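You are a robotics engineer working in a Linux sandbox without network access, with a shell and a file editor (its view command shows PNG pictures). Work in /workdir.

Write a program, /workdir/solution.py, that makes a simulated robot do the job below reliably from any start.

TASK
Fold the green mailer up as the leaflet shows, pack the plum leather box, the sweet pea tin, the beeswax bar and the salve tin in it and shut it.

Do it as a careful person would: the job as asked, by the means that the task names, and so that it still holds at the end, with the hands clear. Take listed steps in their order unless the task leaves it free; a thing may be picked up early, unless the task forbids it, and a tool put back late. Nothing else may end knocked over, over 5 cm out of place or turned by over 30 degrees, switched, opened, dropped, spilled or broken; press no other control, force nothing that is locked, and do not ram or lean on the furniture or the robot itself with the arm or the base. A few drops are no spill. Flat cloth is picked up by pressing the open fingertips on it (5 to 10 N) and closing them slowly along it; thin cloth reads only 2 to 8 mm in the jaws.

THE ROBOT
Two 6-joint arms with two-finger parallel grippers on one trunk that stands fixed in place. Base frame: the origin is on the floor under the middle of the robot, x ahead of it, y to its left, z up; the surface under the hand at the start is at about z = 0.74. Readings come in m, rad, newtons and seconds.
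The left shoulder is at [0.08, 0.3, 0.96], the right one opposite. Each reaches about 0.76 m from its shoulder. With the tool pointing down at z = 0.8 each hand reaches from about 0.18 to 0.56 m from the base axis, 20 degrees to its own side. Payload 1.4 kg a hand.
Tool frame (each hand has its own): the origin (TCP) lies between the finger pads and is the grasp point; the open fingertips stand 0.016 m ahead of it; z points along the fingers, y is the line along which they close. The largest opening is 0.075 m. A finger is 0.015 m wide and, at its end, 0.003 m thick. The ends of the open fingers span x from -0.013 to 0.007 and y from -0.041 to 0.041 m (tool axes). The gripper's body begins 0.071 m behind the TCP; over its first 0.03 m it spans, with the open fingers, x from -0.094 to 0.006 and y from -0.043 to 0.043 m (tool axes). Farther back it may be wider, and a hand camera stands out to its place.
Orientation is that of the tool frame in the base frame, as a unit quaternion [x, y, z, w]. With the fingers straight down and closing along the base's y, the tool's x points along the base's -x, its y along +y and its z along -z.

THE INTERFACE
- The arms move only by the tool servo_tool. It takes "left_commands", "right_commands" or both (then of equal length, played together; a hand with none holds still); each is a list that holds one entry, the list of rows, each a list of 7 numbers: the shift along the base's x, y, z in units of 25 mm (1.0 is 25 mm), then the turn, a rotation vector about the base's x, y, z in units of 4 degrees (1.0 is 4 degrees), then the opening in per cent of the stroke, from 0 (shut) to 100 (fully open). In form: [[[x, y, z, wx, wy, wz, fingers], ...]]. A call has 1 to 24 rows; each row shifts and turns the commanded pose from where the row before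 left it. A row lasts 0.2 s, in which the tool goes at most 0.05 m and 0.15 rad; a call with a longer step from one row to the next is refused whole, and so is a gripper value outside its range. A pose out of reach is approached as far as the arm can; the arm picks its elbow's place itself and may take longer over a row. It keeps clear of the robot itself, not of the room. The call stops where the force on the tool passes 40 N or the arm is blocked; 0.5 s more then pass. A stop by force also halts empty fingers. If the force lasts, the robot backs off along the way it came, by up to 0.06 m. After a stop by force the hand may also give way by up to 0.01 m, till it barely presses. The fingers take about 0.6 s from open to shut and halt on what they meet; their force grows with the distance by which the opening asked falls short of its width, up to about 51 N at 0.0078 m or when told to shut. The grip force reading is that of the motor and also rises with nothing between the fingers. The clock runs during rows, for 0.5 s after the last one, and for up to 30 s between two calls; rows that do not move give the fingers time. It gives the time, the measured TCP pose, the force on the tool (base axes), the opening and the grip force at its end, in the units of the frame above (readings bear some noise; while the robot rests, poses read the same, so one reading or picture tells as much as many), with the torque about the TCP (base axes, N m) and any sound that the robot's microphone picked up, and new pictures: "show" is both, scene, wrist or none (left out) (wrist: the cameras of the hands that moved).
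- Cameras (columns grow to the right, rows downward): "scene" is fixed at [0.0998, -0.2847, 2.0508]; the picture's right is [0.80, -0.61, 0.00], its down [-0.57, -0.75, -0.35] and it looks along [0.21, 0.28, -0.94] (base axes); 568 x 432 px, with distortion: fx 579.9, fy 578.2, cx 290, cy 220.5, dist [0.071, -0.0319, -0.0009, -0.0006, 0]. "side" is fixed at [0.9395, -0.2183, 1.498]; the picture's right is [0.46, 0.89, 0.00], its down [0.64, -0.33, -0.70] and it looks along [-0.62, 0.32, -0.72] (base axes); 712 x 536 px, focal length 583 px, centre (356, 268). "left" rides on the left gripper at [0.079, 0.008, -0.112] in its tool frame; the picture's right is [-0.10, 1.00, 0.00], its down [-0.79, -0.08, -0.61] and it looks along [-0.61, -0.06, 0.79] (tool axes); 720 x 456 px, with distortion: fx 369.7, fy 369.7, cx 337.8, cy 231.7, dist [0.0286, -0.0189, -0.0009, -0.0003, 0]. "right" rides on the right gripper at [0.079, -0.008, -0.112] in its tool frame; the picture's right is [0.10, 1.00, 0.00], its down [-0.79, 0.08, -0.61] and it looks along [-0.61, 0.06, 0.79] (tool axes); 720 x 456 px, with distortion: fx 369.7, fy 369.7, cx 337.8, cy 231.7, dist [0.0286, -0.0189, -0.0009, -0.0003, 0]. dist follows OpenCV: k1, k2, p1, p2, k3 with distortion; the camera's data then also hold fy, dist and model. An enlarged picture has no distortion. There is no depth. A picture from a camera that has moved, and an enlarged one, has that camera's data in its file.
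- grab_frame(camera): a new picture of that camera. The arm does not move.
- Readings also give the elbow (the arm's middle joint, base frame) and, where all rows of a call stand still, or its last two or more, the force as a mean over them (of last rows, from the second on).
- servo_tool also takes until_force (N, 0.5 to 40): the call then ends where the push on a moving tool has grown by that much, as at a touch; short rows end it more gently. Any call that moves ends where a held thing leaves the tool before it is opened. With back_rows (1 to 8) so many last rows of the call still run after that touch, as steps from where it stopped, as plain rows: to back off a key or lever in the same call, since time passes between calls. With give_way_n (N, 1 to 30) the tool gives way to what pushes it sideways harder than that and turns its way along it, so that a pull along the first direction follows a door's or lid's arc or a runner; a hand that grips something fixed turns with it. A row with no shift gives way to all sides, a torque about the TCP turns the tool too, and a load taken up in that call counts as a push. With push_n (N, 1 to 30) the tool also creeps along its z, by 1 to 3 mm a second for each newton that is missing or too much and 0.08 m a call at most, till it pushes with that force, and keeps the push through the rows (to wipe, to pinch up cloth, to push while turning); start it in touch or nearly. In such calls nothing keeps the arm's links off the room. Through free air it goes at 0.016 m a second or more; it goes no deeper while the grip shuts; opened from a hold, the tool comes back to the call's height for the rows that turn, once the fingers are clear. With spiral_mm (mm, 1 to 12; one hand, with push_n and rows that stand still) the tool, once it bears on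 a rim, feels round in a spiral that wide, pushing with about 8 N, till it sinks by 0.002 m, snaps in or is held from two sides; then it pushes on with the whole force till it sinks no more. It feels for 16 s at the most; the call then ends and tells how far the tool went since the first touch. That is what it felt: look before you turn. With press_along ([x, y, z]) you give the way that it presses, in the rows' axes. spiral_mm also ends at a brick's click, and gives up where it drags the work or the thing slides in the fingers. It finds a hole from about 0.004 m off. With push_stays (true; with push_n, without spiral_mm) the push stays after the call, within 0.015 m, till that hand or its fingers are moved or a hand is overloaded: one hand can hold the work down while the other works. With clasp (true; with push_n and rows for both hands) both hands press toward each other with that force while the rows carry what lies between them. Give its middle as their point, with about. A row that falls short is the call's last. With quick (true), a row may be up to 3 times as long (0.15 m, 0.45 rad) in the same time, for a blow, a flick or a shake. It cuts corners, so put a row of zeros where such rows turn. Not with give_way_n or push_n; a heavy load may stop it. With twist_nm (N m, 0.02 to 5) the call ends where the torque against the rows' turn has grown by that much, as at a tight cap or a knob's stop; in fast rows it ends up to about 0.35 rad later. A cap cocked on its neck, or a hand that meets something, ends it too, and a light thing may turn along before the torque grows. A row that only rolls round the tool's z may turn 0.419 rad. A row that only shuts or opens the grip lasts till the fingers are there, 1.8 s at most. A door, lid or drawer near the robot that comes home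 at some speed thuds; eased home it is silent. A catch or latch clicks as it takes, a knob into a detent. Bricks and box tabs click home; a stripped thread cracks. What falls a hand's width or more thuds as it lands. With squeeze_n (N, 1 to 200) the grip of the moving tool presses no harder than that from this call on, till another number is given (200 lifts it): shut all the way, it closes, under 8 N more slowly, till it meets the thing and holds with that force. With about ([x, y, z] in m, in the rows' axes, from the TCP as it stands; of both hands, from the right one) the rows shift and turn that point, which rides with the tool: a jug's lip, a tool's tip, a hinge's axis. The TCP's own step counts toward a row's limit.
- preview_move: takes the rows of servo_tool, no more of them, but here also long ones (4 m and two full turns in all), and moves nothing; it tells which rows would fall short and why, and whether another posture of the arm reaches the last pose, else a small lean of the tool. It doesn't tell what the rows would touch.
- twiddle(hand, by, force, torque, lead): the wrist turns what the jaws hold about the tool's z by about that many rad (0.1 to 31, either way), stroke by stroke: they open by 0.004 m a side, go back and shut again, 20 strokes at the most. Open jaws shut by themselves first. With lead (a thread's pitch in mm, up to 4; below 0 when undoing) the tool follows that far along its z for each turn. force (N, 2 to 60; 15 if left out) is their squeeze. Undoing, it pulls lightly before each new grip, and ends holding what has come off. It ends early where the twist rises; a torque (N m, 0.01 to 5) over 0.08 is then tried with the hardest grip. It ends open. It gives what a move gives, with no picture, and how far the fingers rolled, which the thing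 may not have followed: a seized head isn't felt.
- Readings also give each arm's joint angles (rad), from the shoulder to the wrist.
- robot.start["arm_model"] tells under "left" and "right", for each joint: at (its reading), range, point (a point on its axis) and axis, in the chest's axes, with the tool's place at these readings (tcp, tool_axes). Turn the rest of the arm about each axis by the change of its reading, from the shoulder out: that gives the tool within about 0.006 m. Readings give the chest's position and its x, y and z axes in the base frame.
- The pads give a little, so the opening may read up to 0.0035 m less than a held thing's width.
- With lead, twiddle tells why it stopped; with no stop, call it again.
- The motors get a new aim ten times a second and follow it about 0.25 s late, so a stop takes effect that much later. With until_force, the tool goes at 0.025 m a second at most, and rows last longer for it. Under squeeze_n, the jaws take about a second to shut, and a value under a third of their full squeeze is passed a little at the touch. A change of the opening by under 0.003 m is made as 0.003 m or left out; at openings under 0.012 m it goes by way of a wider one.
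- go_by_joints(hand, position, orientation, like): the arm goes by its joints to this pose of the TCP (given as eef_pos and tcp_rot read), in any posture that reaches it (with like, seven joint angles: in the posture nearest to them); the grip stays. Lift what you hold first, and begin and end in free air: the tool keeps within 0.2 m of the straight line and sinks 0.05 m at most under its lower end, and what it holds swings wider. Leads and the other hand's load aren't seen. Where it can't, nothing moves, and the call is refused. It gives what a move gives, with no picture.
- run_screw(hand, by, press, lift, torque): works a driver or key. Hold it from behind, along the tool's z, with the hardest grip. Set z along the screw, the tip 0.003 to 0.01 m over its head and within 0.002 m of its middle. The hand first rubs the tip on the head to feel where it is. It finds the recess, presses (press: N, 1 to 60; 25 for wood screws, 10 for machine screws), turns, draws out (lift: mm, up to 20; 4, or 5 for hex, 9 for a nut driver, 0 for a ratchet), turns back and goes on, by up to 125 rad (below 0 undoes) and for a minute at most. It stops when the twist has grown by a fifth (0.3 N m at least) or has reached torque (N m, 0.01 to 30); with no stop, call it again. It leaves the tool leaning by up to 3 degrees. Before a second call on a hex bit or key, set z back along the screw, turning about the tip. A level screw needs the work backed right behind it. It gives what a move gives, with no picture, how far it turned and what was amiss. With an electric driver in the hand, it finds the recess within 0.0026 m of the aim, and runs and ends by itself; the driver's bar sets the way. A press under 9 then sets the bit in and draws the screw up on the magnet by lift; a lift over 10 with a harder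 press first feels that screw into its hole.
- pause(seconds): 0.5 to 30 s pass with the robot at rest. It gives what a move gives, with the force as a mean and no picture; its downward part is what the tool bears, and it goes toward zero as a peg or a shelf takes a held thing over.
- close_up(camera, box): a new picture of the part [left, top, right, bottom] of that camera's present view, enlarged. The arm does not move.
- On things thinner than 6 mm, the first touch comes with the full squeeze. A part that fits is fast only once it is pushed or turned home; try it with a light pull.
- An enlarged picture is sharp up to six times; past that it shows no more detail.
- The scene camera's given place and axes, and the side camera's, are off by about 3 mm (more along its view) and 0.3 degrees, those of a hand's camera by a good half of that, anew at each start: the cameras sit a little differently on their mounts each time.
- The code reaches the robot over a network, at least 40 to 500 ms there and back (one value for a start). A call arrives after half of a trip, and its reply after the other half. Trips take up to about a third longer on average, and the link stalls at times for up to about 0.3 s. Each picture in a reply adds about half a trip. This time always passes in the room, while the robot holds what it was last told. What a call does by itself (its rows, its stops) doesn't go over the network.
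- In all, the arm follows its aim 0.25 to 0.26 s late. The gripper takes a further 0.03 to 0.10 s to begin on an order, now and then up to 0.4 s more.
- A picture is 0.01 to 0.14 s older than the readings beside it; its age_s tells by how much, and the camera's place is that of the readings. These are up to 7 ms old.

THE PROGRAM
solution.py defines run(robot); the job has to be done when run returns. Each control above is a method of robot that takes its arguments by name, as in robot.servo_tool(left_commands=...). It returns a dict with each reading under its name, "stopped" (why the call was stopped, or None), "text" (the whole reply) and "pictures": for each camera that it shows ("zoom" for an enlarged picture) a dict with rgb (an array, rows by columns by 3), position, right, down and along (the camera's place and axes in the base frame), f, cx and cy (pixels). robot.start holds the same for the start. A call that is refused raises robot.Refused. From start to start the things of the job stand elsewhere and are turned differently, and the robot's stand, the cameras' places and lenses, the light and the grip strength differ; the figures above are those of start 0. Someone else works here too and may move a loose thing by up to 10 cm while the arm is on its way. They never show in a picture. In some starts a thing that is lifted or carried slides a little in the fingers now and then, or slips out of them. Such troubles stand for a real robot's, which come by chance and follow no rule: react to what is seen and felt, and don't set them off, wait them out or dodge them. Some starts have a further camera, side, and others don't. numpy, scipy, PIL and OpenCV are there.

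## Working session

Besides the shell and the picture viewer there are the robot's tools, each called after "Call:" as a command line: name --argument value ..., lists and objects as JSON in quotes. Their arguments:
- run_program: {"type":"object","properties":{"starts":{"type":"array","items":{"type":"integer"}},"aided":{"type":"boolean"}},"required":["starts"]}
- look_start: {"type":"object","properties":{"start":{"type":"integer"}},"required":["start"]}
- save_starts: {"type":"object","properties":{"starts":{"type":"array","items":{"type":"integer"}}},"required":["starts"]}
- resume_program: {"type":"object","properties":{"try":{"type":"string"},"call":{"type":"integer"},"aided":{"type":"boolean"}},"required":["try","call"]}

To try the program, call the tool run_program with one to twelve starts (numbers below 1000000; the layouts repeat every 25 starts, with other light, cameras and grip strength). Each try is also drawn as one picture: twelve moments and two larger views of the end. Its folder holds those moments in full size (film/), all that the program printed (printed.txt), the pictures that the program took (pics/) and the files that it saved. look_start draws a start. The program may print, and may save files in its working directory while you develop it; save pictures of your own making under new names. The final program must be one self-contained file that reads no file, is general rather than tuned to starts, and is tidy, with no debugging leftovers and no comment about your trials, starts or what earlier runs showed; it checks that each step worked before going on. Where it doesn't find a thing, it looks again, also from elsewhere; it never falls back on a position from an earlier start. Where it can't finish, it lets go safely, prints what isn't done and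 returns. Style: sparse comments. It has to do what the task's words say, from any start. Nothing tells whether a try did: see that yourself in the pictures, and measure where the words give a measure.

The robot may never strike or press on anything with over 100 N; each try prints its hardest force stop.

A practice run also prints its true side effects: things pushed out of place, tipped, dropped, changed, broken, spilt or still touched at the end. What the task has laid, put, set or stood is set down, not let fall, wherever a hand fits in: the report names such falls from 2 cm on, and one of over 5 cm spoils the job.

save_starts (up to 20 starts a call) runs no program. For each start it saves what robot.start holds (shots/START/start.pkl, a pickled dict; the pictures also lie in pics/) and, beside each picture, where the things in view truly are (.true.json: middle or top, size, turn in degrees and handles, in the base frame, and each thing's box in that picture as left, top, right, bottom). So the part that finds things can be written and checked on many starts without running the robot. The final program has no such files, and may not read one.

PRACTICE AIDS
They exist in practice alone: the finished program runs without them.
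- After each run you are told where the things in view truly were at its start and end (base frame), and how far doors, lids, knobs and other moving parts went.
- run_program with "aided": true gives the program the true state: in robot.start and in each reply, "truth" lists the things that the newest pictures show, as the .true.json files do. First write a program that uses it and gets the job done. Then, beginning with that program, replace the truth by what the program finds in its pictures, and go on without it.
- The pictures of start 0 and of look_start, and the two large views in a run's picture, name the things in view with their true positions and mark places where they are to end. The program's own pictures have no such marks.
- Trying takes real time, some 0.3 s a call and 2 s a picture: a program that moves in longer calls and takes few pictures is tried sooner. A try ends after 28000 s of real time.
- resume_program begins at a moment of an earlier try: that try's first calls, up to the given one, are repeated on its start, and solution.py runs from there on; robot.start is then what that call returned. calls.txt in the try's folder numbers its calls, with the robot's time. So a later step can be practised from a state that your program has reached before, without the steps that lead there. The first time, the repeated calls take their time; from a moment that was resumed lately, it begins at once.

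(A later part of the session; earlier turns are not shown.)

```bash
cd /workdir; for d in runs/022*; do echo == $d; cut -c1-200 $d/log.txt | sed -n '/CHECKPOINT survey/,$p'; done
```

```text
== runs/022_start16
CHECKPOINT survey 9 t=11.7 18:40:14 cpu 3
10 18s l [73, 33, 34] e[-2, 1, -3] F[-6, 3, 0] g70 r [87, -155, 35] e[-1, -1, -2] F[-10, -3, 0] g50  
   LOOK [159, 154] 11 18s dM [1.0, -3.0] -0.2  
12 19s l [70, 33, 11] e[-4, 1, -4] F[0, 0, 2] g70 r [83, -157, 7] e[-5, -3, -3] F[0, 0, 1] g50  
13 20s r [88, -154, 7] e[0, 0, -3] F[0, 1, -3] g50  
14 21s r [92, -152, 14] e[4, 1, 4] F[0, 0, -2] g50  
15 22s l [71, 35, -3] e[-4, 2, -5] F[-6, 3, 23] g70 r [86, -154, -1] e[-2, -1, -3] F[0, 0, 5] g50  
16 24s r [84, -135, 0] e[-3, 7, -2] F[-8, -7, 2] g50  
17 26s r [85, -126, 31] e[0, -1, -4] F[-7, -8, 1] g50  
   MID 18 26s dM [1.0, -3.0] -0.2  Rbe:30(0)
      force right [-0.2  4.5 -1.5] ff [ 0.   4.6 -2.1]
19 28s r [86, -138, 68] e[1, -1, -2] F[0, 1, -2] g50  
20 29s l [79, 31, 40] e[4, -1, 2] F[-1, 1, 0] g70  
   LOOK [1212, 1124] 24 29s dM [1.3, -3.1] -0.3  Rbe:9
CHECKPOINT pry 24 t=29.2 18:41:08 cpu 4
hoist 10 0.0 0.0
25 34s l [-27, 33, 37] e[-2, 1, -1] F[5, -3, -1] g70 r [100, -135, 30] e[0, 0, -4] F[-8, -4, 1] g75  
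   LOOK [180, 92] 26 34s dM [1.1, -3.0] -0.4  Rbe:9
27 36s l [-31, 33, 11] e[-5, 1, -3] F[0, -1, 1] g70 r [97, -137, 15] e[-3, -2, -2] F[0, -1, 1] g75  
28 37s r [102, -135, 16] e[2, 0, -2] F[5, 2, -3] g75  
29 38s l [-29, 35, 0] e[-3, 2, -3] F[0, 0, 15] g70 r [98, -137, 0] e[-2, -2, -3] F[3, 1, 7] g75  
30 40s r [98, -137, 0] e[-2, -2, -3] F[-3, -1, 3] g60  
   MID 31 40s dM [1.1, -3.0] -0.4  Rbe:10
      force left [ -0.    0.1 -11.4] ff [  0.   0. -12.]
      force right [-0.   0.3 -0.8] ff [ 0.  0. -1.]
32 43s r [87, -137, 17] e[-5, -2, -5] F[0, 0, -1] g35 stopped in row 9 (right hand): the held thing left the tool; the commanded pose is now the 
Traceback (most recent call last):
  File "solution.py", line 1327, in run
    try: f(robot)
         ~^^^^^^^
  File "solution.py", line 1343, in run
    x.hoist(ear.split()[0],'back',36)
    ~~~~~~~^^^^^^^^^^^^^^^^^^^^^^^^^^
  File "solution.py", line 1101, in hoist
    self.move({hand: [Aim(T, 0, EZ) for T in path[2:]]}, 0.01, 0.07)
    ~~~~~~~~~^^^^^^^^^^^^^^^^^^^^^^^^^^^^^^^^^^^^^^^^^^^^^^^^^^^^^^^
  File "solution.py", line 842, in move
    raise Failure(f"a hand was held up ({reply['stopped'] or 'out of reach'})")
<run_path>.Failure: a hand was held up (stopped in row 9 (right hand): the held thing left the tool; the commanded pose is now the measured one)

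END 18:41:47 cpu 4
== runs/022_start2
CHECKPOINT survey 9 t=13.0 18:40:18 cpu 3
10 18s l [100, 33, 34] e[0, 1, -4] F[-8, 5, 0] g70 r [86, -158, 34] e[-2, -4, -3] F[-6, -3, 0] g50  
   LOOK [139, 131] 11 18s dM [1.5, -3.8] 0.1  
12 20s l [95, 34, 11] e[-5, 1, -4] F[0, 0, 1] g70 r [84, -157, 7] e[-4, -3, -3] F[1, 1, 1] g50  
13 21s r [91, -154, 10] e[3, 0, 0] F[-2, -1, -2] g50  
14 22s r [88, -154, 10] e[0, 0, 0] F[7, 4, -1] g50  
15 24s l [96, 33, -2] e[-4, 1, -4] F[1, 1, 24] g70 r [85, -154, -1] e[-3, -1, -3] F[2, 0, 5] g50  
16 26s r [82, -135, 0] e[-6, 6, -2] F[-7, -7, 2] g50  
17 27s r [82, -128, 31] e[0, -2, -4] F[0, -7, -1] g51  
   MID 18 27s dM [1.5, -3.8] 0.1  Rbe:31(0)
      force right [-0.3  4.8 -1.2] ff [ 0.   4.6 -2.1]
19 30s r [82, -140, 68] e[0, -2, -2] F[-1, 1, -3] g50  
20 32s l [103, 32, 37] e[3, -1, -1] F[0, 0, -2] g70  
   LOOK [1101, 993] 24 32s dM [0.2, -3.3] -0.1  Rbe:10
CHECKPOINT pry 24 t=31.5 18:41:17 cpu 4
hoist 10 0.0 0.0
25 37s l [-33, 35, 35] e[-8, 3, -3] F[4, -2, -2] g70  
26 40s r [97, -135, 31] e[-3, 0, -2] F[-7, -6, 0] g75  
   LOOK [162, 113] 27 40s dM [-0.2, -3.4] -0.2  Rbe:10
28 42s l [-30, 33, 12] e[-5, 1, -3] F[0, -1, 2] g70 r [97, -137, 14] e[-3, -2, -3] F[1, 0, 1] g75  
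29 43s r [96, -138, 13] e[-3, -3, -5] F[-7, -4, 1] g75  
30 44s r [100, -135, 18] e[0, 0, 0] F[-1, -1, -3] g75  
31 46s l [-29, 35, 1] e[-4, 3, -2] F[-2, 1, 16] g70 r [96, -135, -1] e[-4, 0, -4] F[0, 0, 6] g75  
32 47s r [98, -135, -1] e[-2, 0, -4] F[-1, -2, 3] g60  
   MID 33 47s dM [-0.2, -3.4] -0.2  Rbe:12
      force left [ -0.3  -0.2 -12.8] ff [  0.   0. -12.]
      force right [-0.3  0.1  1. ] ff [ 0.  0. -1.]
34 51s r [92, -136, 21] e[-1, -1, -1] F[5, 3, -2] g60  
   MID 35 51s dM [-0.2, -3.4] -0.2  Rbe:12 back:36(-0)
      force left [ -0.4  -0.3 -13.1] ff [  0.   0. -12.]
      force right [-0.6  0.3  3. ] ff [0. 0. 1.]
36 53s r [95, -132, 29] e[2, 3, 6] F[2, 2, -2] g75  
37 54s r [73, -133, 52] e[1, 2, 1] F[4, 3, -2] g75  
39 56s l [-20, 29, 39] e[5, -2, 1] F[0, 0, -3] g70  
   LOOK [1017, 856] 43 56s dM [0.1, -2.3] 0.0  Rbe:12 back:9
CHECKPOINT hoist 43 t=56.0 18:42:33 cpu 5
Traceback (most recent call last):
  File "solution.py", line 1327, in run
    try: f(robot)
         ~^^^^^^^
  File "solution.py", line 1348, in run
    x.push([(h,h+' wing',mm(208,s*132,0)) for h,s in SIDE.items()],S,9,press=1)
    ~~~~~~^^^^^^^^^^^^^^^^^^^^^^^^^^^^^^^^^^^^^^^^^^^^^^^^^^^^^^^^^^^^^^^^^^^^^
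  File "solution.py", line 1167, in push
    raise Failure(f'no hand can get behind the {spots[0][1]}')
<run_path>.Failure: no hand can get behind the left wing

END 18:42:35 cpu 8
== runs/022_start3
CHECKPOINT survey 9 t=12.8 18:40:16 cpu 3
10 17s l [88, 155, 34] e[0, 1, -3] F[-7, 1, 0] g50 r [101, -65, 33] e[1, -1, -5] F[-7, -6, 0] g70  
   LOOK [146, 127] 11 17s dM [-12.1, 8.3] 0.8  
12 19s l [84, 153, 7] e[-4, -1, -3] F[-6, 2, 0] g50 r [96, -71, 8] e[-4, -7, -7] F[-4, -2, 2] g70  
13 20s l [88, 153, 7] e[0, -1, -3] F[6, -2, -2] g50  
14 21s l [86, 155, 11] e[-1, 2, 1] F[4, -2, -2] g50  
15 22s l [88, 156, 3] e[0, 2, 1] F[3, -1, 7] g50 r [99, -70, -8] e[-1, -6, -11] F[2, 1, 21] g70  
16 24s l [86, 146, 2] e[-2, 4, 0] F[0, 6, 6] g50  
17 26s l [86, 133, 30] e[0, -3, -7] F[0, 5, -3] g50  
   MID 18 26s dM [-12.1, 8.3] 0.8  Lbe:25(0)
      force left [-0.  -3.9  0. ] ff [-0.  -4.6 -2.1]
19 28s l [87, 149, 68] e[1, 1, -3] F[-1, 0, -2] g50  
20 30s r [106, -65, 40] e[6, -1, 2] F[-1, 0, -1] g70  
   LOOK [908, 796] 24 30s dM [-9.2, 7.5] 1.1  Lbe:7
CHECKPOINT pry 24 t=29.6 18:41:09 cpu 4
hoist 3 0.0 0.0
25 35s l [96, 134, 31] e[-4, -1, -3] F[6, -2, -2] g75 r [22, -70, 34] e[-3, -6, -3] F[4, 4, -2] g70  
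   LOOK [164, 138] 26 35s dM [-9.7, 7.6] 1.2  Lbe:7
27 37s l [94, 136, 14] e[-5, 1, -3] F[1, 1, 2] g75 r [22, -68, 10] e[-3, -4, -5] F[1, 0, 0] g70  
28 38s l [98, 136, 14] e[-2, 1, -4] F[-5, 2, 0] g75  
29 38s l [103, 132, 19] e[3, -3, 2] F[-1, 1, -2] g75  
30 40s l [99, 132, 2] e[-1, -3, -1] F[-1, 0, -1] g75 r [21, -71, 1] e[-4, -7, -2] F[0, -1, 1] g70 stopped in row 3 (right hand): the force on the tool passed its limit at 40 N (the reading ['stops so 
Traceback (most recent call last):
  File "solution.py", line 1327, in run
    try: f(robot)
         ~^^^^^^^
  File "solution.py", line 1343, in run
    x.hoist(ear.split()[0],'back',36)
    ~~~~~~~^^^^^^^^^^^^^^^^^^^^^^^^^^
  File "solution.py", line 1097, in hoist
    self.move({hand: [Aim(path[1], STROKE, -1.5 * EZ)], other: self.press_down(other, hold, 12)}, 0.006)
    ~~~~~~~~~^^^^^^^^^^^^^^^^^^^^^^^^^^^^^^^^^^^^^^^^^^^^^^^^^^^^^^^^^^^^^^^^^^^^^^^^^^^^^^^^^^^^^^^^^^^
  File "solution.py", line 842, in move
    raise Failure(f"a hand was held up ({reply['stopped'] or 'out of reach'})")
<run_path>.Failure: a hand was held up (stopped in row 3 (right hand): the force on the tool passed its limit at 40 N (the readings are from after the stop); the commanded pose is now the measured one

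END 18:41:27 cpu 5
```

```bash
cd /workdir; ls; wc -l src/*.py
```

```text
__pycache__
blank.py
cal1.pkl
cal1.py
cal2.py
dev.py
exp.py
geo.py
grip.py
ident.py
kin.py
last.sh
ls_truth.py
mk.sh
mont.py
old
pics
plate.py
runs
shots
solution.py
src
start0
t1.py
t2.py
t3.py
t4.py
t5.py
t6.py
util.py
  135 src/a_core.py
   89 src/b_model.py
  233 src/c_space.py
  267 src/d_view.py
  152 src/e_motion.py
   38 src/f_sight.py
  279 src/g_work.py
   41 src/h_job.py
   97 src/x_base.py
 1331 total
```

```bash
cd /workdir; cat src/a_core.py src/b_model.py src/c_space.py
```

```text
from contextlib import suppress
from itertools import product

import cv2
import numpy as np
from scipy.spatial.transform import Rotation as Rot

HANDS = ('left', 'right')
SIDE = {'left': 1, 'right': -1}
OTHER = {'left': 'right', 'right': 'left'}
EX, EY, EZ = np.eye(3)
TABLE_Z = 0.74
rad, deg = np.radians, np.degrees


class Failure(Exception):
    pass


def mm(*values):
    return np.array(values, float) / 1000


def unit(v):
    return np.asarray(v, float) / np.linalg.norm(v)


def rot(axis, angle):
    return cv2.Rodrigues(np.asarray(axis, float) * float(angle))[0]


def rotvec(R):
    return Rot.from_matrix(R).as_rotvec()


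def pose(R=np.eye(3), p=(0, 0, 0)):
    T = np.zeros(np.broadcast_shapes(np.shape(R)[:-2], np.shape(p)[:-1]) + (4, 4))
    T[..., :3, :3], T[..., :3, 3], T[..., 3, 3] = R, p, 1
    return T


def inv(T):
    return pose(T[:3, :3].T, -T[:3, :3].T @ T[:3, 3])


def apply(T, X):
    return np.asarray(X, float) @ T[:3, :3].T + T[:3, 3]


def hinge(point, axis, angle):
    R = rot(axis, angle)
    return pose(R, point - R @ point)


def shifted(T, by):
    return pose(p=by) @ T


def between(A, B, t):
    turn = rotvec(B[:3, :3] @ A[:3, :3].T)
    return pose(rot(turn, t) @ A[:3, :3], A[:3, 3] + t * (B[:3, 3] - A[:3, 3]))


def distance(A, B):
    return np.linalg.norm(A[:3, 3] - B[:3, 3]), np.linalg.norm(rotvec(A[:3, :3] @ B[:3, :3].T))


def heading(T):
    return np.arctan2(T[1, 0], T[0, 0])


def steps(first, last, size):
    return np.linspace(first, last, max(2, int(np.ceil(abs(last - first) / size)) + 1))


Q_MIN = np.array([-2.583, -1.536, 0.035, -1.536, 0.035, -2.059])
Q_MAX = np.array([3.019, 2.059, 3.054, 1.536, 3.107, 2.059])
STIFFNESS = np.array([80, 80, 80, 10, 10, 10.0])
UPPER_ARM, FOREARM = 0.264, np.hypot(0.245, 0.06)
DOWN = np.diag([-1.0, 1.0, -1.0])
TIP = mm(0, 0, 16)
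STROKE = 0.075


def joint_frames(hand, q):
    """Tool pose, and a point and the axis of each joint."""
    s = SIDE[hand]
    q0, q1, q2, q3, q4, q5 = np.moveaxis(q, -1, 0)[..., None]
    ahead = np.cos(q0) * EX - s * np.sin(q0) * EY
    across = np.cos(q0) * EY + s * np.sin(q0) * EX

    def slanted(angle):
        return np.sin(angle) * ahead + np.cos(angle) * EZ

    foot = 0 * ahead + (0.06, 0.3 * s, 0.96)
    shoulder = foot + 0.02 * ahead
    elbow = shoulder + UPPER_ARM * slanted(q1)
    top = elbow + 0.245 * slanted(q1 + q2) + 0.06 * slanted(q1 + q2 - np.pi / 2)
    down, forward = slanted(q1 + q2 + q3), slanted(q1 + q2 + q3 - np.pi / 2)
    wrist = top + 0.074 * down
    z, side = np.sin(q4) * down - s * np.cos(q4) * across, np.sin(q4) * across + s * np.cos(q4) * down
    x, y = -np.cos(q5) * forward - s * np.sin(q5) * side, np.cos(q5) * side - s * np.sin(q5) * forward
    return (pose(np.stack([x, y, z], -1), wrist + 0.044 * x + 0.1663 * z),
            np.stack([foot, shoulder, elbow, top, wrist, wrist], -2),
            np.stack([0 * ahead - s * EZ, across, across, across, s * forward, -s * z], -2))


def give(hand, q, push):
    """How far the soft joints' aims must lead for the fingertips to exert this force."""
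    T, points, axes = joint_frames(hand, q)
    tip = T[..., None, :3, :] @ (*TIP, 1)
    return np.cross(axes, tip - points) @ np.asarray(push, float) / STIFFNESS


def solve_joints(hand, T):
    """Elbow-up joint angles for tool poses; the elbow's angle is negative where the arm is too short."""
    s = SIDE[hand]
    x, y, z = np.moveaxis(T[..., :3, :] @ (-0.044, 0, -0.1663, 1) - (0.06, 0.3 * s, 0.96), -1, 0)
    yaw = np.arctan2(y, x)
    R = T[..., :3, :3] @ DOWN
    cos, sin = np.cos(yaw)[..., None], np.sin(yaw)[..., None]
    ahead, across = cos * R[..., 0, :] + sin * R[..., 1, :], cos * R[..., 1, :] - sin * R[..., 0, :]
    pitch = np.arctan2(ahead[..., 2], R[..., 2, 2])
    lean = -np.arcsin(np.clip(across[..., 2], -1, 1))
    roll = np.arctan2(across[..., 0], across[..., 1])
    u, v = np.hypot(x, y) - 0.02 + 0.074 * np.sin(pitch), z + 0.074 * np.cos(pitch)
    c = (u * u + v * v - UPPER_ARM ** 2 - FOREARM ** 2) / (2 * UPPER_ARM * FOREARM)
    bend = np.arccos(np.clip(c, -1, 1))
    shoulder = np.arctan2(u, v) - np.arctan2(FOREARM * np.sin(bend), UPPER_ARM + FOREARM * np.cos(bend))
    elbow = np.where(c > 1, -c, bend + np.arctan2(0.06, 0.245))
    return np.stack([-s * yaw, shoulder, elbow, pitch + np.pi - shoulder - elbow, np.pi / 2 + s * lean, s * roll], -1)


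def joint_room(q):
    return np.minimum(np.minimum(q - Q_MIN, Q_MAX - q).min(-1), q[..., 2] - 0.5)


# The blank, in its own frame: origin under the middle of the floor, x toward the lid, y to the left.
CARD = 0.0028


class Panel:
    def __init__(self, parent, point, axis, outline, holes=()):
        self.parent, self.axis, self.point = parent, np.array(axis, float), mm(*point, 500 * CARD)
        self.rings = [np.array(ring, float) / 1000 for ring in (outline, *holes)]
        self.length = np.ptp(self.rings[0] @ self.axis[:2])
        hull = cv2.convexHull(np.array(outline, np.float32))[:, 0] / 1000
        sides = np.roll(hull, -1, 0) - hull
        self.walls = np.c_[sides[:, 1], -sides[:, 0]] / np.linalg.norm(sides, axis=1)[:, None]
        self.limits = (self.walls * hull).sum(1)
        spots, normals = [], []
        for k, ring in enumerate(self.rings):
            ahead = np.roll(ring, -1, 0)
            sense = np.sign((ring[:, 0] * ahead[:, 1] - ring[:, 1] * ahead[:, 0]).sum()) * (-1 if k else 1)
            for a, b in zip(ring, ahead):
                n = int(round(np.linalg.norm(b - a) / 0.005))
                for t in (np.arange(n) + 0.5) / max(n, 1):
                    spots.append([*(a + t * (b - a)), 0])
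                    normals.append(sense * unit([b[1] - a[1], a[0] - b[0], 0]))
        self.spots, self.normals = np.array(spots), np.array(normals)

    def beyond(self, flat):
        return (self.walls @ flat.T - self.limits[:, None]).max(0)


def make_panels():
    def both(half):
        return half + [(x, -y) for x, y in half[::-1]]

    def wide(half):
        return half + [(-x, y) for x, y in half[::-1]]

    slots = [[(a * 21.5, b * 98.8), (a * 49, b * 98.8), (a * 49, b * 104), (a * 21.5, b * 104)]
             for a in (1, -1) for b in (1, -1)]
    panels = {
        'floor': Panel(None, (0, 0), EZ, both([(-66.5, 108.2), (66.5, 108.2)]), slots),
        'front': Panel('floor', (-66.5, 0), EY, both(
            [(-123.3, 2), (-124.8, 5.6), (-128.4, 9.5), (-134, 11.3), (-134, 105), (-66.5, 105)])),
        'back': Panel('floor', (66.5, 0), -EY, both([(66.5, 105), (134.2, 105)])),
        'lid': Panel('back', (134.2, 0), -EY, both([(134.2, 97.5), (263.5, 97.5)])),
        'tuck': Panel('lid', (263.5, 0), -EY, both(
            [(263.5, 91.8), (302, 91.8), (311, 90.3), (317.7, 86.5), (323.3, 78.8), (325, 70)]))}
    ear = [(70, 104.8), (70, 162.5), (73.5, 166.6), (116, 166.6), (129, 142.5), (131.3, 104.8)]
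    for hand, s in SIDE.items():
        for name, parent, at, outline in (
                ('front ear', 'front', 104.8, [(-x, y) for x, y in ear]),
                ('back ear', 'back', 104.8, ear),
                ('outer', 'floor', 108.2, wide([(68, 108.2), (68, 176.3)])),
                ('top', hand + ' outer', 176.3, wide([(64, 176.3), (64, 183.1)])),
                ('inner', hand + ' top', 183.1, wide([(62.8, 183.1), (60.5, 248.3)])),
                ('wing', 'lid', 96, [(137, 96), (139, 106.5), (143, 115), (151, 126), (162.3, 136.3),
                                     (191.8, 155.2), (235.8, 155.2), (257.6, 96)])):
            panels[f'{hand} {name}'] = Panel(parent, (0, s * at), s * EX, [(x, s * y) for x, y in outline])
    for name, panel in panels.items():
        outside = (panel.spots + 0.0007 * panel.normals)[:, :2]
        panel.cut = np.all([other.beyond(outside) > 0 for other in panels.values() if other is not panel], 0)
        panel.chain = [] if panel.parent is None else panels[panel.parent].chain + [name]
    return panels


PANELS = make_panels()
FOLDS = [name for name in PANELS if name != 'floor']


def panel_poses(M, angles):
    """Pose of each panel, from the floor's pose and the fold angles in degrees."""
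    poses = {'floor': M}
    for name in FOLDS:
        panel = PANELS[name]
        poses[name] = poses[panel.parent] @ hinge(panel.point, panel.axis, rad(angles.get(name, 0)))
    return poses


def first_hit(eye, targets, poses, skip=None):
    """How far along each ray (1 at its target) the first panel lies."""
    nearest = np.full(len(targets), np.inf)
    for name, T in poses.items():
        if name != skip:
            start = (eye - T[:3, 3]) @ T[:3, :3]
            rays = (targets - eye) @ T[:3, :3]
            t = (np.clip(start[2], 0, CARD) - start[2]) / (rays[:, 2] + 1e-12)
            hit = (t > 0) & (PANELS[name].beyond(start[:2] + t[:, None] * rays[:, :2]) < 0)
            nearest[hit] = np.minimum(nearest[hit], t[hit])
    return nearest


def finger_balls():
    """Rows of x, y (outward from the pad), z and radius in mm."""
    balls = []
    for z, r, n in ((14.5, 1.5, 3), (8, 2, 3), (0, 2.4, 4), (-10, 3, 5), (-22, 5, 5), (-36, 8, 5), (-52, 11, 5), (-64, 12, 5)):
        slant = max(-94, -6 - (16 - z) * 88 / 73)
        for t in np.linspace(0, 1, n):
            thick = max(min(r, 3), r * (1 - 0.4 * t))
            balls.append((6 - r + t * (slant + 1.5 * thick - 6 + r), thick, z, thick))
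    return balls


def tool_balls(hand, finger, rail):
    """Centres, radii and the jaw that carries each."""
    eye = np.array([90, 8 * SIDE[hand], -122])
    balls = [(x, jaw * y, z, r, jaw) for x, y, z, r in finger for jaw in (1, -1)]
    balls += [(*ball, 0) for ball in rail]
    balls += [(-44, 0, -115, 32, 0), (-44, 0, -140, 33, 0), (-44, 0, -170, 42, 0), (*eye, 20, 0)]
    balls += [(*(eye * (t, t, 1)), 10, 0) for t in (0, 0.22, 0.44, 0.66)]
    balls = np.array(balls, float)
    return balls[:, :3] / 1000, balls[:, 3] / 1000, balls[:, 4]


FINE = {hand: tool_balls(hand, finger_balls(),
                         [(x, y, -86, 15) for x in (-79, -56, -32, -9) for y in (-28, 0, 28)]
                         + [(x, y, -78, 7) for x in (-87, -1) for y in (-36, 36)]) for hand in HANDS}
COARSE = {hand: tool_balls(hand, [(-3, 2, 4, 13), (-17, 5, -22, 24), (-14, 10, -55, 25), (-48, 9, -50, 24), (-81, 11, -64, 19)],
                           [(x, y, -85, 28) for x in (-74, -14) for y in (-23, 23)]) for hand in HANDS}
LINK_RADII = mm(41, 42, 41, 35, 35, 35, 52, 52, 46, 38, 38, 38)


def body(hand, q, gap, model):
    """Centres and radii of balls that cover the hand and the arm, for several sets of joint angles."""
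    centres, radii, jaws = model[hand]
    centres = centres + np.outer(jaws * gap / 2, EY)
    T, points, axes = joint_frames(hand, np.reshape(q, (-1, 6)))
    _, shoulder, elbow, top, wrist, _ = points.transpose(1, 0, 2)
    knee = elbow + (top - elbow) * 0.29 + np.cross(top - elbow, axes[:, 1]) * 0.175
    links = [wrist + 0.063 * SIDE[hand] * axes[:, 4], (wrist + top) / 2] + [top + t * (knee - top) for t in (0, 0.24, 0.48, 0.72, 1)]
    links += [(knee + elbow) / 2] + [elbow + t * (shoulder - elbow) for t in (0, 0.25, 0.5, 0.75)]
    tool = centres @ T[:, :3, :3].transpose(0, 2, 1) + T[:, None, :3, 3]
    return np.concatenate([tool, np.stack(links, 1)], 1), np.r_[radii, LINK_RADII]


def box_distance(X, T, half):
    beyond = np.abs(apply(inv(T), X)) - half
    return np.linalg.norm(np.maximum(beyond, 0), axis=-1) + np.minimum(beyond.max(-1), 0)


STAND = [(pose(p=(0.025, 0, 0.82)), mm(135, 440, 30)), (pose(p=(-0.1, 0, 1.2)), mm(40, 40, 400))]
MARGINS = np.r_[np.clip(0.14 * np.linalg.norm(FINE['left'][0] - TIP, axis=1) - 0.003, -0.002, 0.014), np.full(len(LINK_RADII), 0.016)]
ARM_MARGIN, STAND_MARGIN = 0.024, 0.016
TIGHT = 60


def stand_room(X, radii):
    return np.min([(box_distance(X[:, :-3], *box) - radii[:-3]).min(1) for box in STAND], 0)


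def apart(left, right):
    (X, a), (Y, b) = left, right
    return (np.linalg.norm(X[:, :, None] - Y[:, None], axis=-1) - a[:, None] - b).min((1, 2))


def overlap(X, radii, others):
    flat, (centres, sizes) = X.reshape(-1, 3).astype(np.float32), (np.float32(part) for part in others)
    room = np.sqrt(np.abs((flat ** 2).sum(1) + (centres ** 2).sum(1)[:, None] - 2 * centres @ flat.T)) - sizes[:, None]
    return (radii - room.min(0).reshape(X.shape[:2])).max(1)


class Space:
    """What a hand keeps clear of: the table, panels, boxes, the robot's stand and the other arm.

    The arms keep apart both where they are and where their aims lead, as the robot's own check asks."""

    def __init__(self, panels, boxes=(), arm=None, lead=None):
        self.panels, self.boxes, self.arm, self.lead = panels, list(boxes), arm, lead

    def beside(self, hand, T, gap, push=(0, 0, 0)):
        q = solve_joints(hand, T)
        arm, lead = ((X[0], radii) for X, radii in (body(hand, a, gap, COARSE) for a in (q, q + give(hand, q, push))))
        return Space(self.panels, self.boxes, arm, lead)

    def room(self, X, reach):
        room = X[:, 2] - TABLE_Z
        for T, half in self.boxes:
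            near = np.flatnonzero(X[:, 2] < T[2, 3] + np.abs(T[2, :3]) @ half + reach)
            room[near] = np.minimum(room[near], box_distance(X[near], T, half))
        for name, T in self.panels.items():
            off = np.abs(X @ T[:3, 2] - T[:3, 3] @ T[:3, 2] - CARD / 2) - CARD / 2
            near = np.flatnonzero(off < reach)
            flat = (X[near] - T[:3, 3]) @ T[:3, :2]
            beyond = PANELS[name].beyond(flat)
            room[near] = np.minimum(room[near], np.hypot(np.maximum(beyond, 0), np.maximum(off[near], 0)))
        return room

    def cost(self, hand, T, gap, extra=0.0, push=(0, 0, 0)):
        """Roughly the square, in mm, of how much room is missing at each tool pose; over TIGHT is too little."""
        q = solve_joints(hand, T)
        cost = (np.maximum(0.16 - joint_room(q), 0) * 75) ** 2
        live = np.flatnonzero(cost < 400)
        cost[cost >= 400] = 1e4
        if not len(live):
            return cost
        places = [(q[live], self.arm)]
        if np.any(push) or self.arm and np.any(self.arm[0] != self.lead[0]):
            lead = q[live] + give(hand, q[live], push)
            cost[live] += (np.maximum(0.06 - joint_room(lead), 0) * 100) ** 2
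            places.append((lead, self.lead))
        lack = np.zeros(len(live))
        for angles, other in places:
            X, radii = body(hand, angles, gap, COARSE)
            lack = np.maximum(lack, STAND_MARGIN - stand_room(X, radii))
            if other:
                lack = np.maximum(lack, overlap(X, radii, other) + ARM_MARGIN + extra)
        cost[live] += (800 * lack) ** 2
        live = live[cost[live] < 400]
        X, radii = body(hand, q[live], gap, FINE)
        reach = np.tile(radii + MARGINS + extra, len(live))
        lack = 1000 * np.maximum(reach - self.room(X.reshape(-1, 3), reach), 0).reshape(X.shape[:2])
        cost[live] += 0.7 * lack.max(1, initial=0) ** 2 + 0.15 * (lack ** 2).sum(1)
        return cost


def orientations():
    k = np.arange(190) + 0.5
    tilt, bearing = np.arccos(1 - 1.1 * k / len(k)), k * np.pi * (3 - 5 ** 0.5)
    leans = Rot.from_rotvec(np.c_[np.cos(bearing), np.sin(bearing), 0 * k] * tilt[:, None]).as_matrix()
    return np.array([lean @ rot(EZ, roll) @ DOWN for lean in leans for roll in rad(np.arange(0, 360, 15))])


ORIENTATIONS = orientations()
JITTER = Rot.from_rotvec(np.r_[[[0, 0, 0]], np.random.default_rng(0).normal(0, rad(4), (120, 3))]).as_matrix()


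class Station:
    """A moment of a stroke: place(R) gives the tool poses for orientations R, and what each costs."""

    def __init__(self, space, gap=0.0, push=(0, 0, 0), place=None):
        self.place, self.space, self.gap, self.push = place, space, gap, push


def steer(hand, stations):
    """Tool poses through the stations that keep the most room and turn little, and the worst cost among them."""
    options = [ORIENTATIONS] * len(stations)
    for _ in range(3):
        layers, total = [], None
        for station, R in zip(stations, options):
            T, wish = station.place(R)
            T, wish = T[wish < 200], wish[wish < 200]
            cost = station.space.cost(hand, T, station.gap, push=station.push)
            keep = np.flatnonzero(cost < 400)
            if not len(keep):
                return None, np.inf
            T, cost, own = T[keep], cost[keep], (cost + wish)[keep]
            came = None
            if layers:
                agree = (T[:, :3, :3].reshape(-1, 9) @ layers[-1][0][:, :3, :3].reshape(-1, 9).T).astype(np.float32)
                turn = (3 - agree) * deg(1) ** 2
                through = total.astype(np.float32) + 0.02 * turn + 2 * np.maximum(turn - 22 ** 2, 0)
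                came = through.argmin(1)
                own = own + through[np.arange(len(came)), came]
            layers.append((T, cost, came))
            total = own
        k, path, worst = total.argmin(), [], 0
        for T, cost, came in layers[::-1]:
            path.insert(0, T[k])
            worst = max(worst, cost[k])
            k = None if came is None else came[k]
        options = [JITTER @ T[:3, :3] for T in path]
    if max(distance(A, B)[1] for A, B in zip(path, path[1:])) > rad(30):
        worst = max(worst, 2 * TIGHT)
    return path, worst


def choose(hand, strokes, stations, wish):
    """The best of several whole strokes (stroke, station, 4, 4), and its worst cost."""
    worst, total = np.zeros(len(strokes)), np.array(wish, float)
    for k, station in enumerate(stations):
        live = np.flatnonzero(worst < 400)
        cost = station.space.cost(hand, strokes[live, k], station.gap, push=station.push)
        worst[live] = np.maximum(worst[live], cost)
        total[live] += cost / len(stations)
    best = np.argmin(total + worst)
    return best, worst[best]


def joint_line(hand, A, B):
    a, b = solve_joints(hand, A), solve_joints(hand, B)
    shift, turn = distance(A, B)
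    n = int(np.ceil(max(shift / 0.02, turn / 0.09, np.abs(a - b).max() / 0.1, 1)))
    return [joint_frames(hand, a + t * (b - a))[0] for t in np.arange(1, n + 1) / n]


def route(hand, A, B, gap, space):
    """A clear way between two tool poses, as a list of poses, or None."""
    extra = 0.008
    allowed = max(20, 10 + 1.3 * space.cost(hand, np.array([A, B]), gap, extra).max())
    random = np.random.default_rng(1)

    def leg(C, D):
        line = joint_line(hand, C, D)
        return line if space.cost(hand, np.array(line), gap, extra).max() < allowed else None

    def exits(T):
        found = [T]
        for length in (0.04, 0.08, 0.13):
            for way in (EZ, -T[:3, 2], unit(EZ + SIDE[hand] * EY), SIDE[hand] * EY, unit(EZ - EX)):
                C = shifted(T, length * way)
                if space.cost(hand, np.array([C]), gap, extra)[0] < 20 and leg(T, C):
                    found.append(C)
        return found

    direct = leg(A, B)
    if direct:
        return direct
    starts, ends = exits(A), exits(B)
    ways = [(C, D) for C in starts for D in ends]
    ways.sort(key=lambda way: sum(distance(*pair)[0] for pair in zip((A, *way), (*way, B))))
    ways = ways[1:40]
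    for k in range(150):
        C, D = starts[random.integers(len(starts))], ends[random.integers(len(ends))]
        via = between(C, D, random.uniform(0.2, 0.8))
        spread = 0.03 + 0.0008 * k
        via = pose(rot(random.normal(0, 4 * spread, 3), 1) @ via[:3, :3],
                   via[:3, 3] + spread * (random.normal(0, 1, 3) + EZ + SIDE[hand] * EY / 2))
        if space.cost(hand, np.array([via]), gap, extra)[0] < 20:
            ways.append((C, via, D))
    for way in ways:
        if all(leg(C, D) for C, D in zip(way, way[1:])):
            return [T for C, D in zip((A, *way), (*way, B)) if C is not D for T in joint_line(hand, C, D)]
    return None
```

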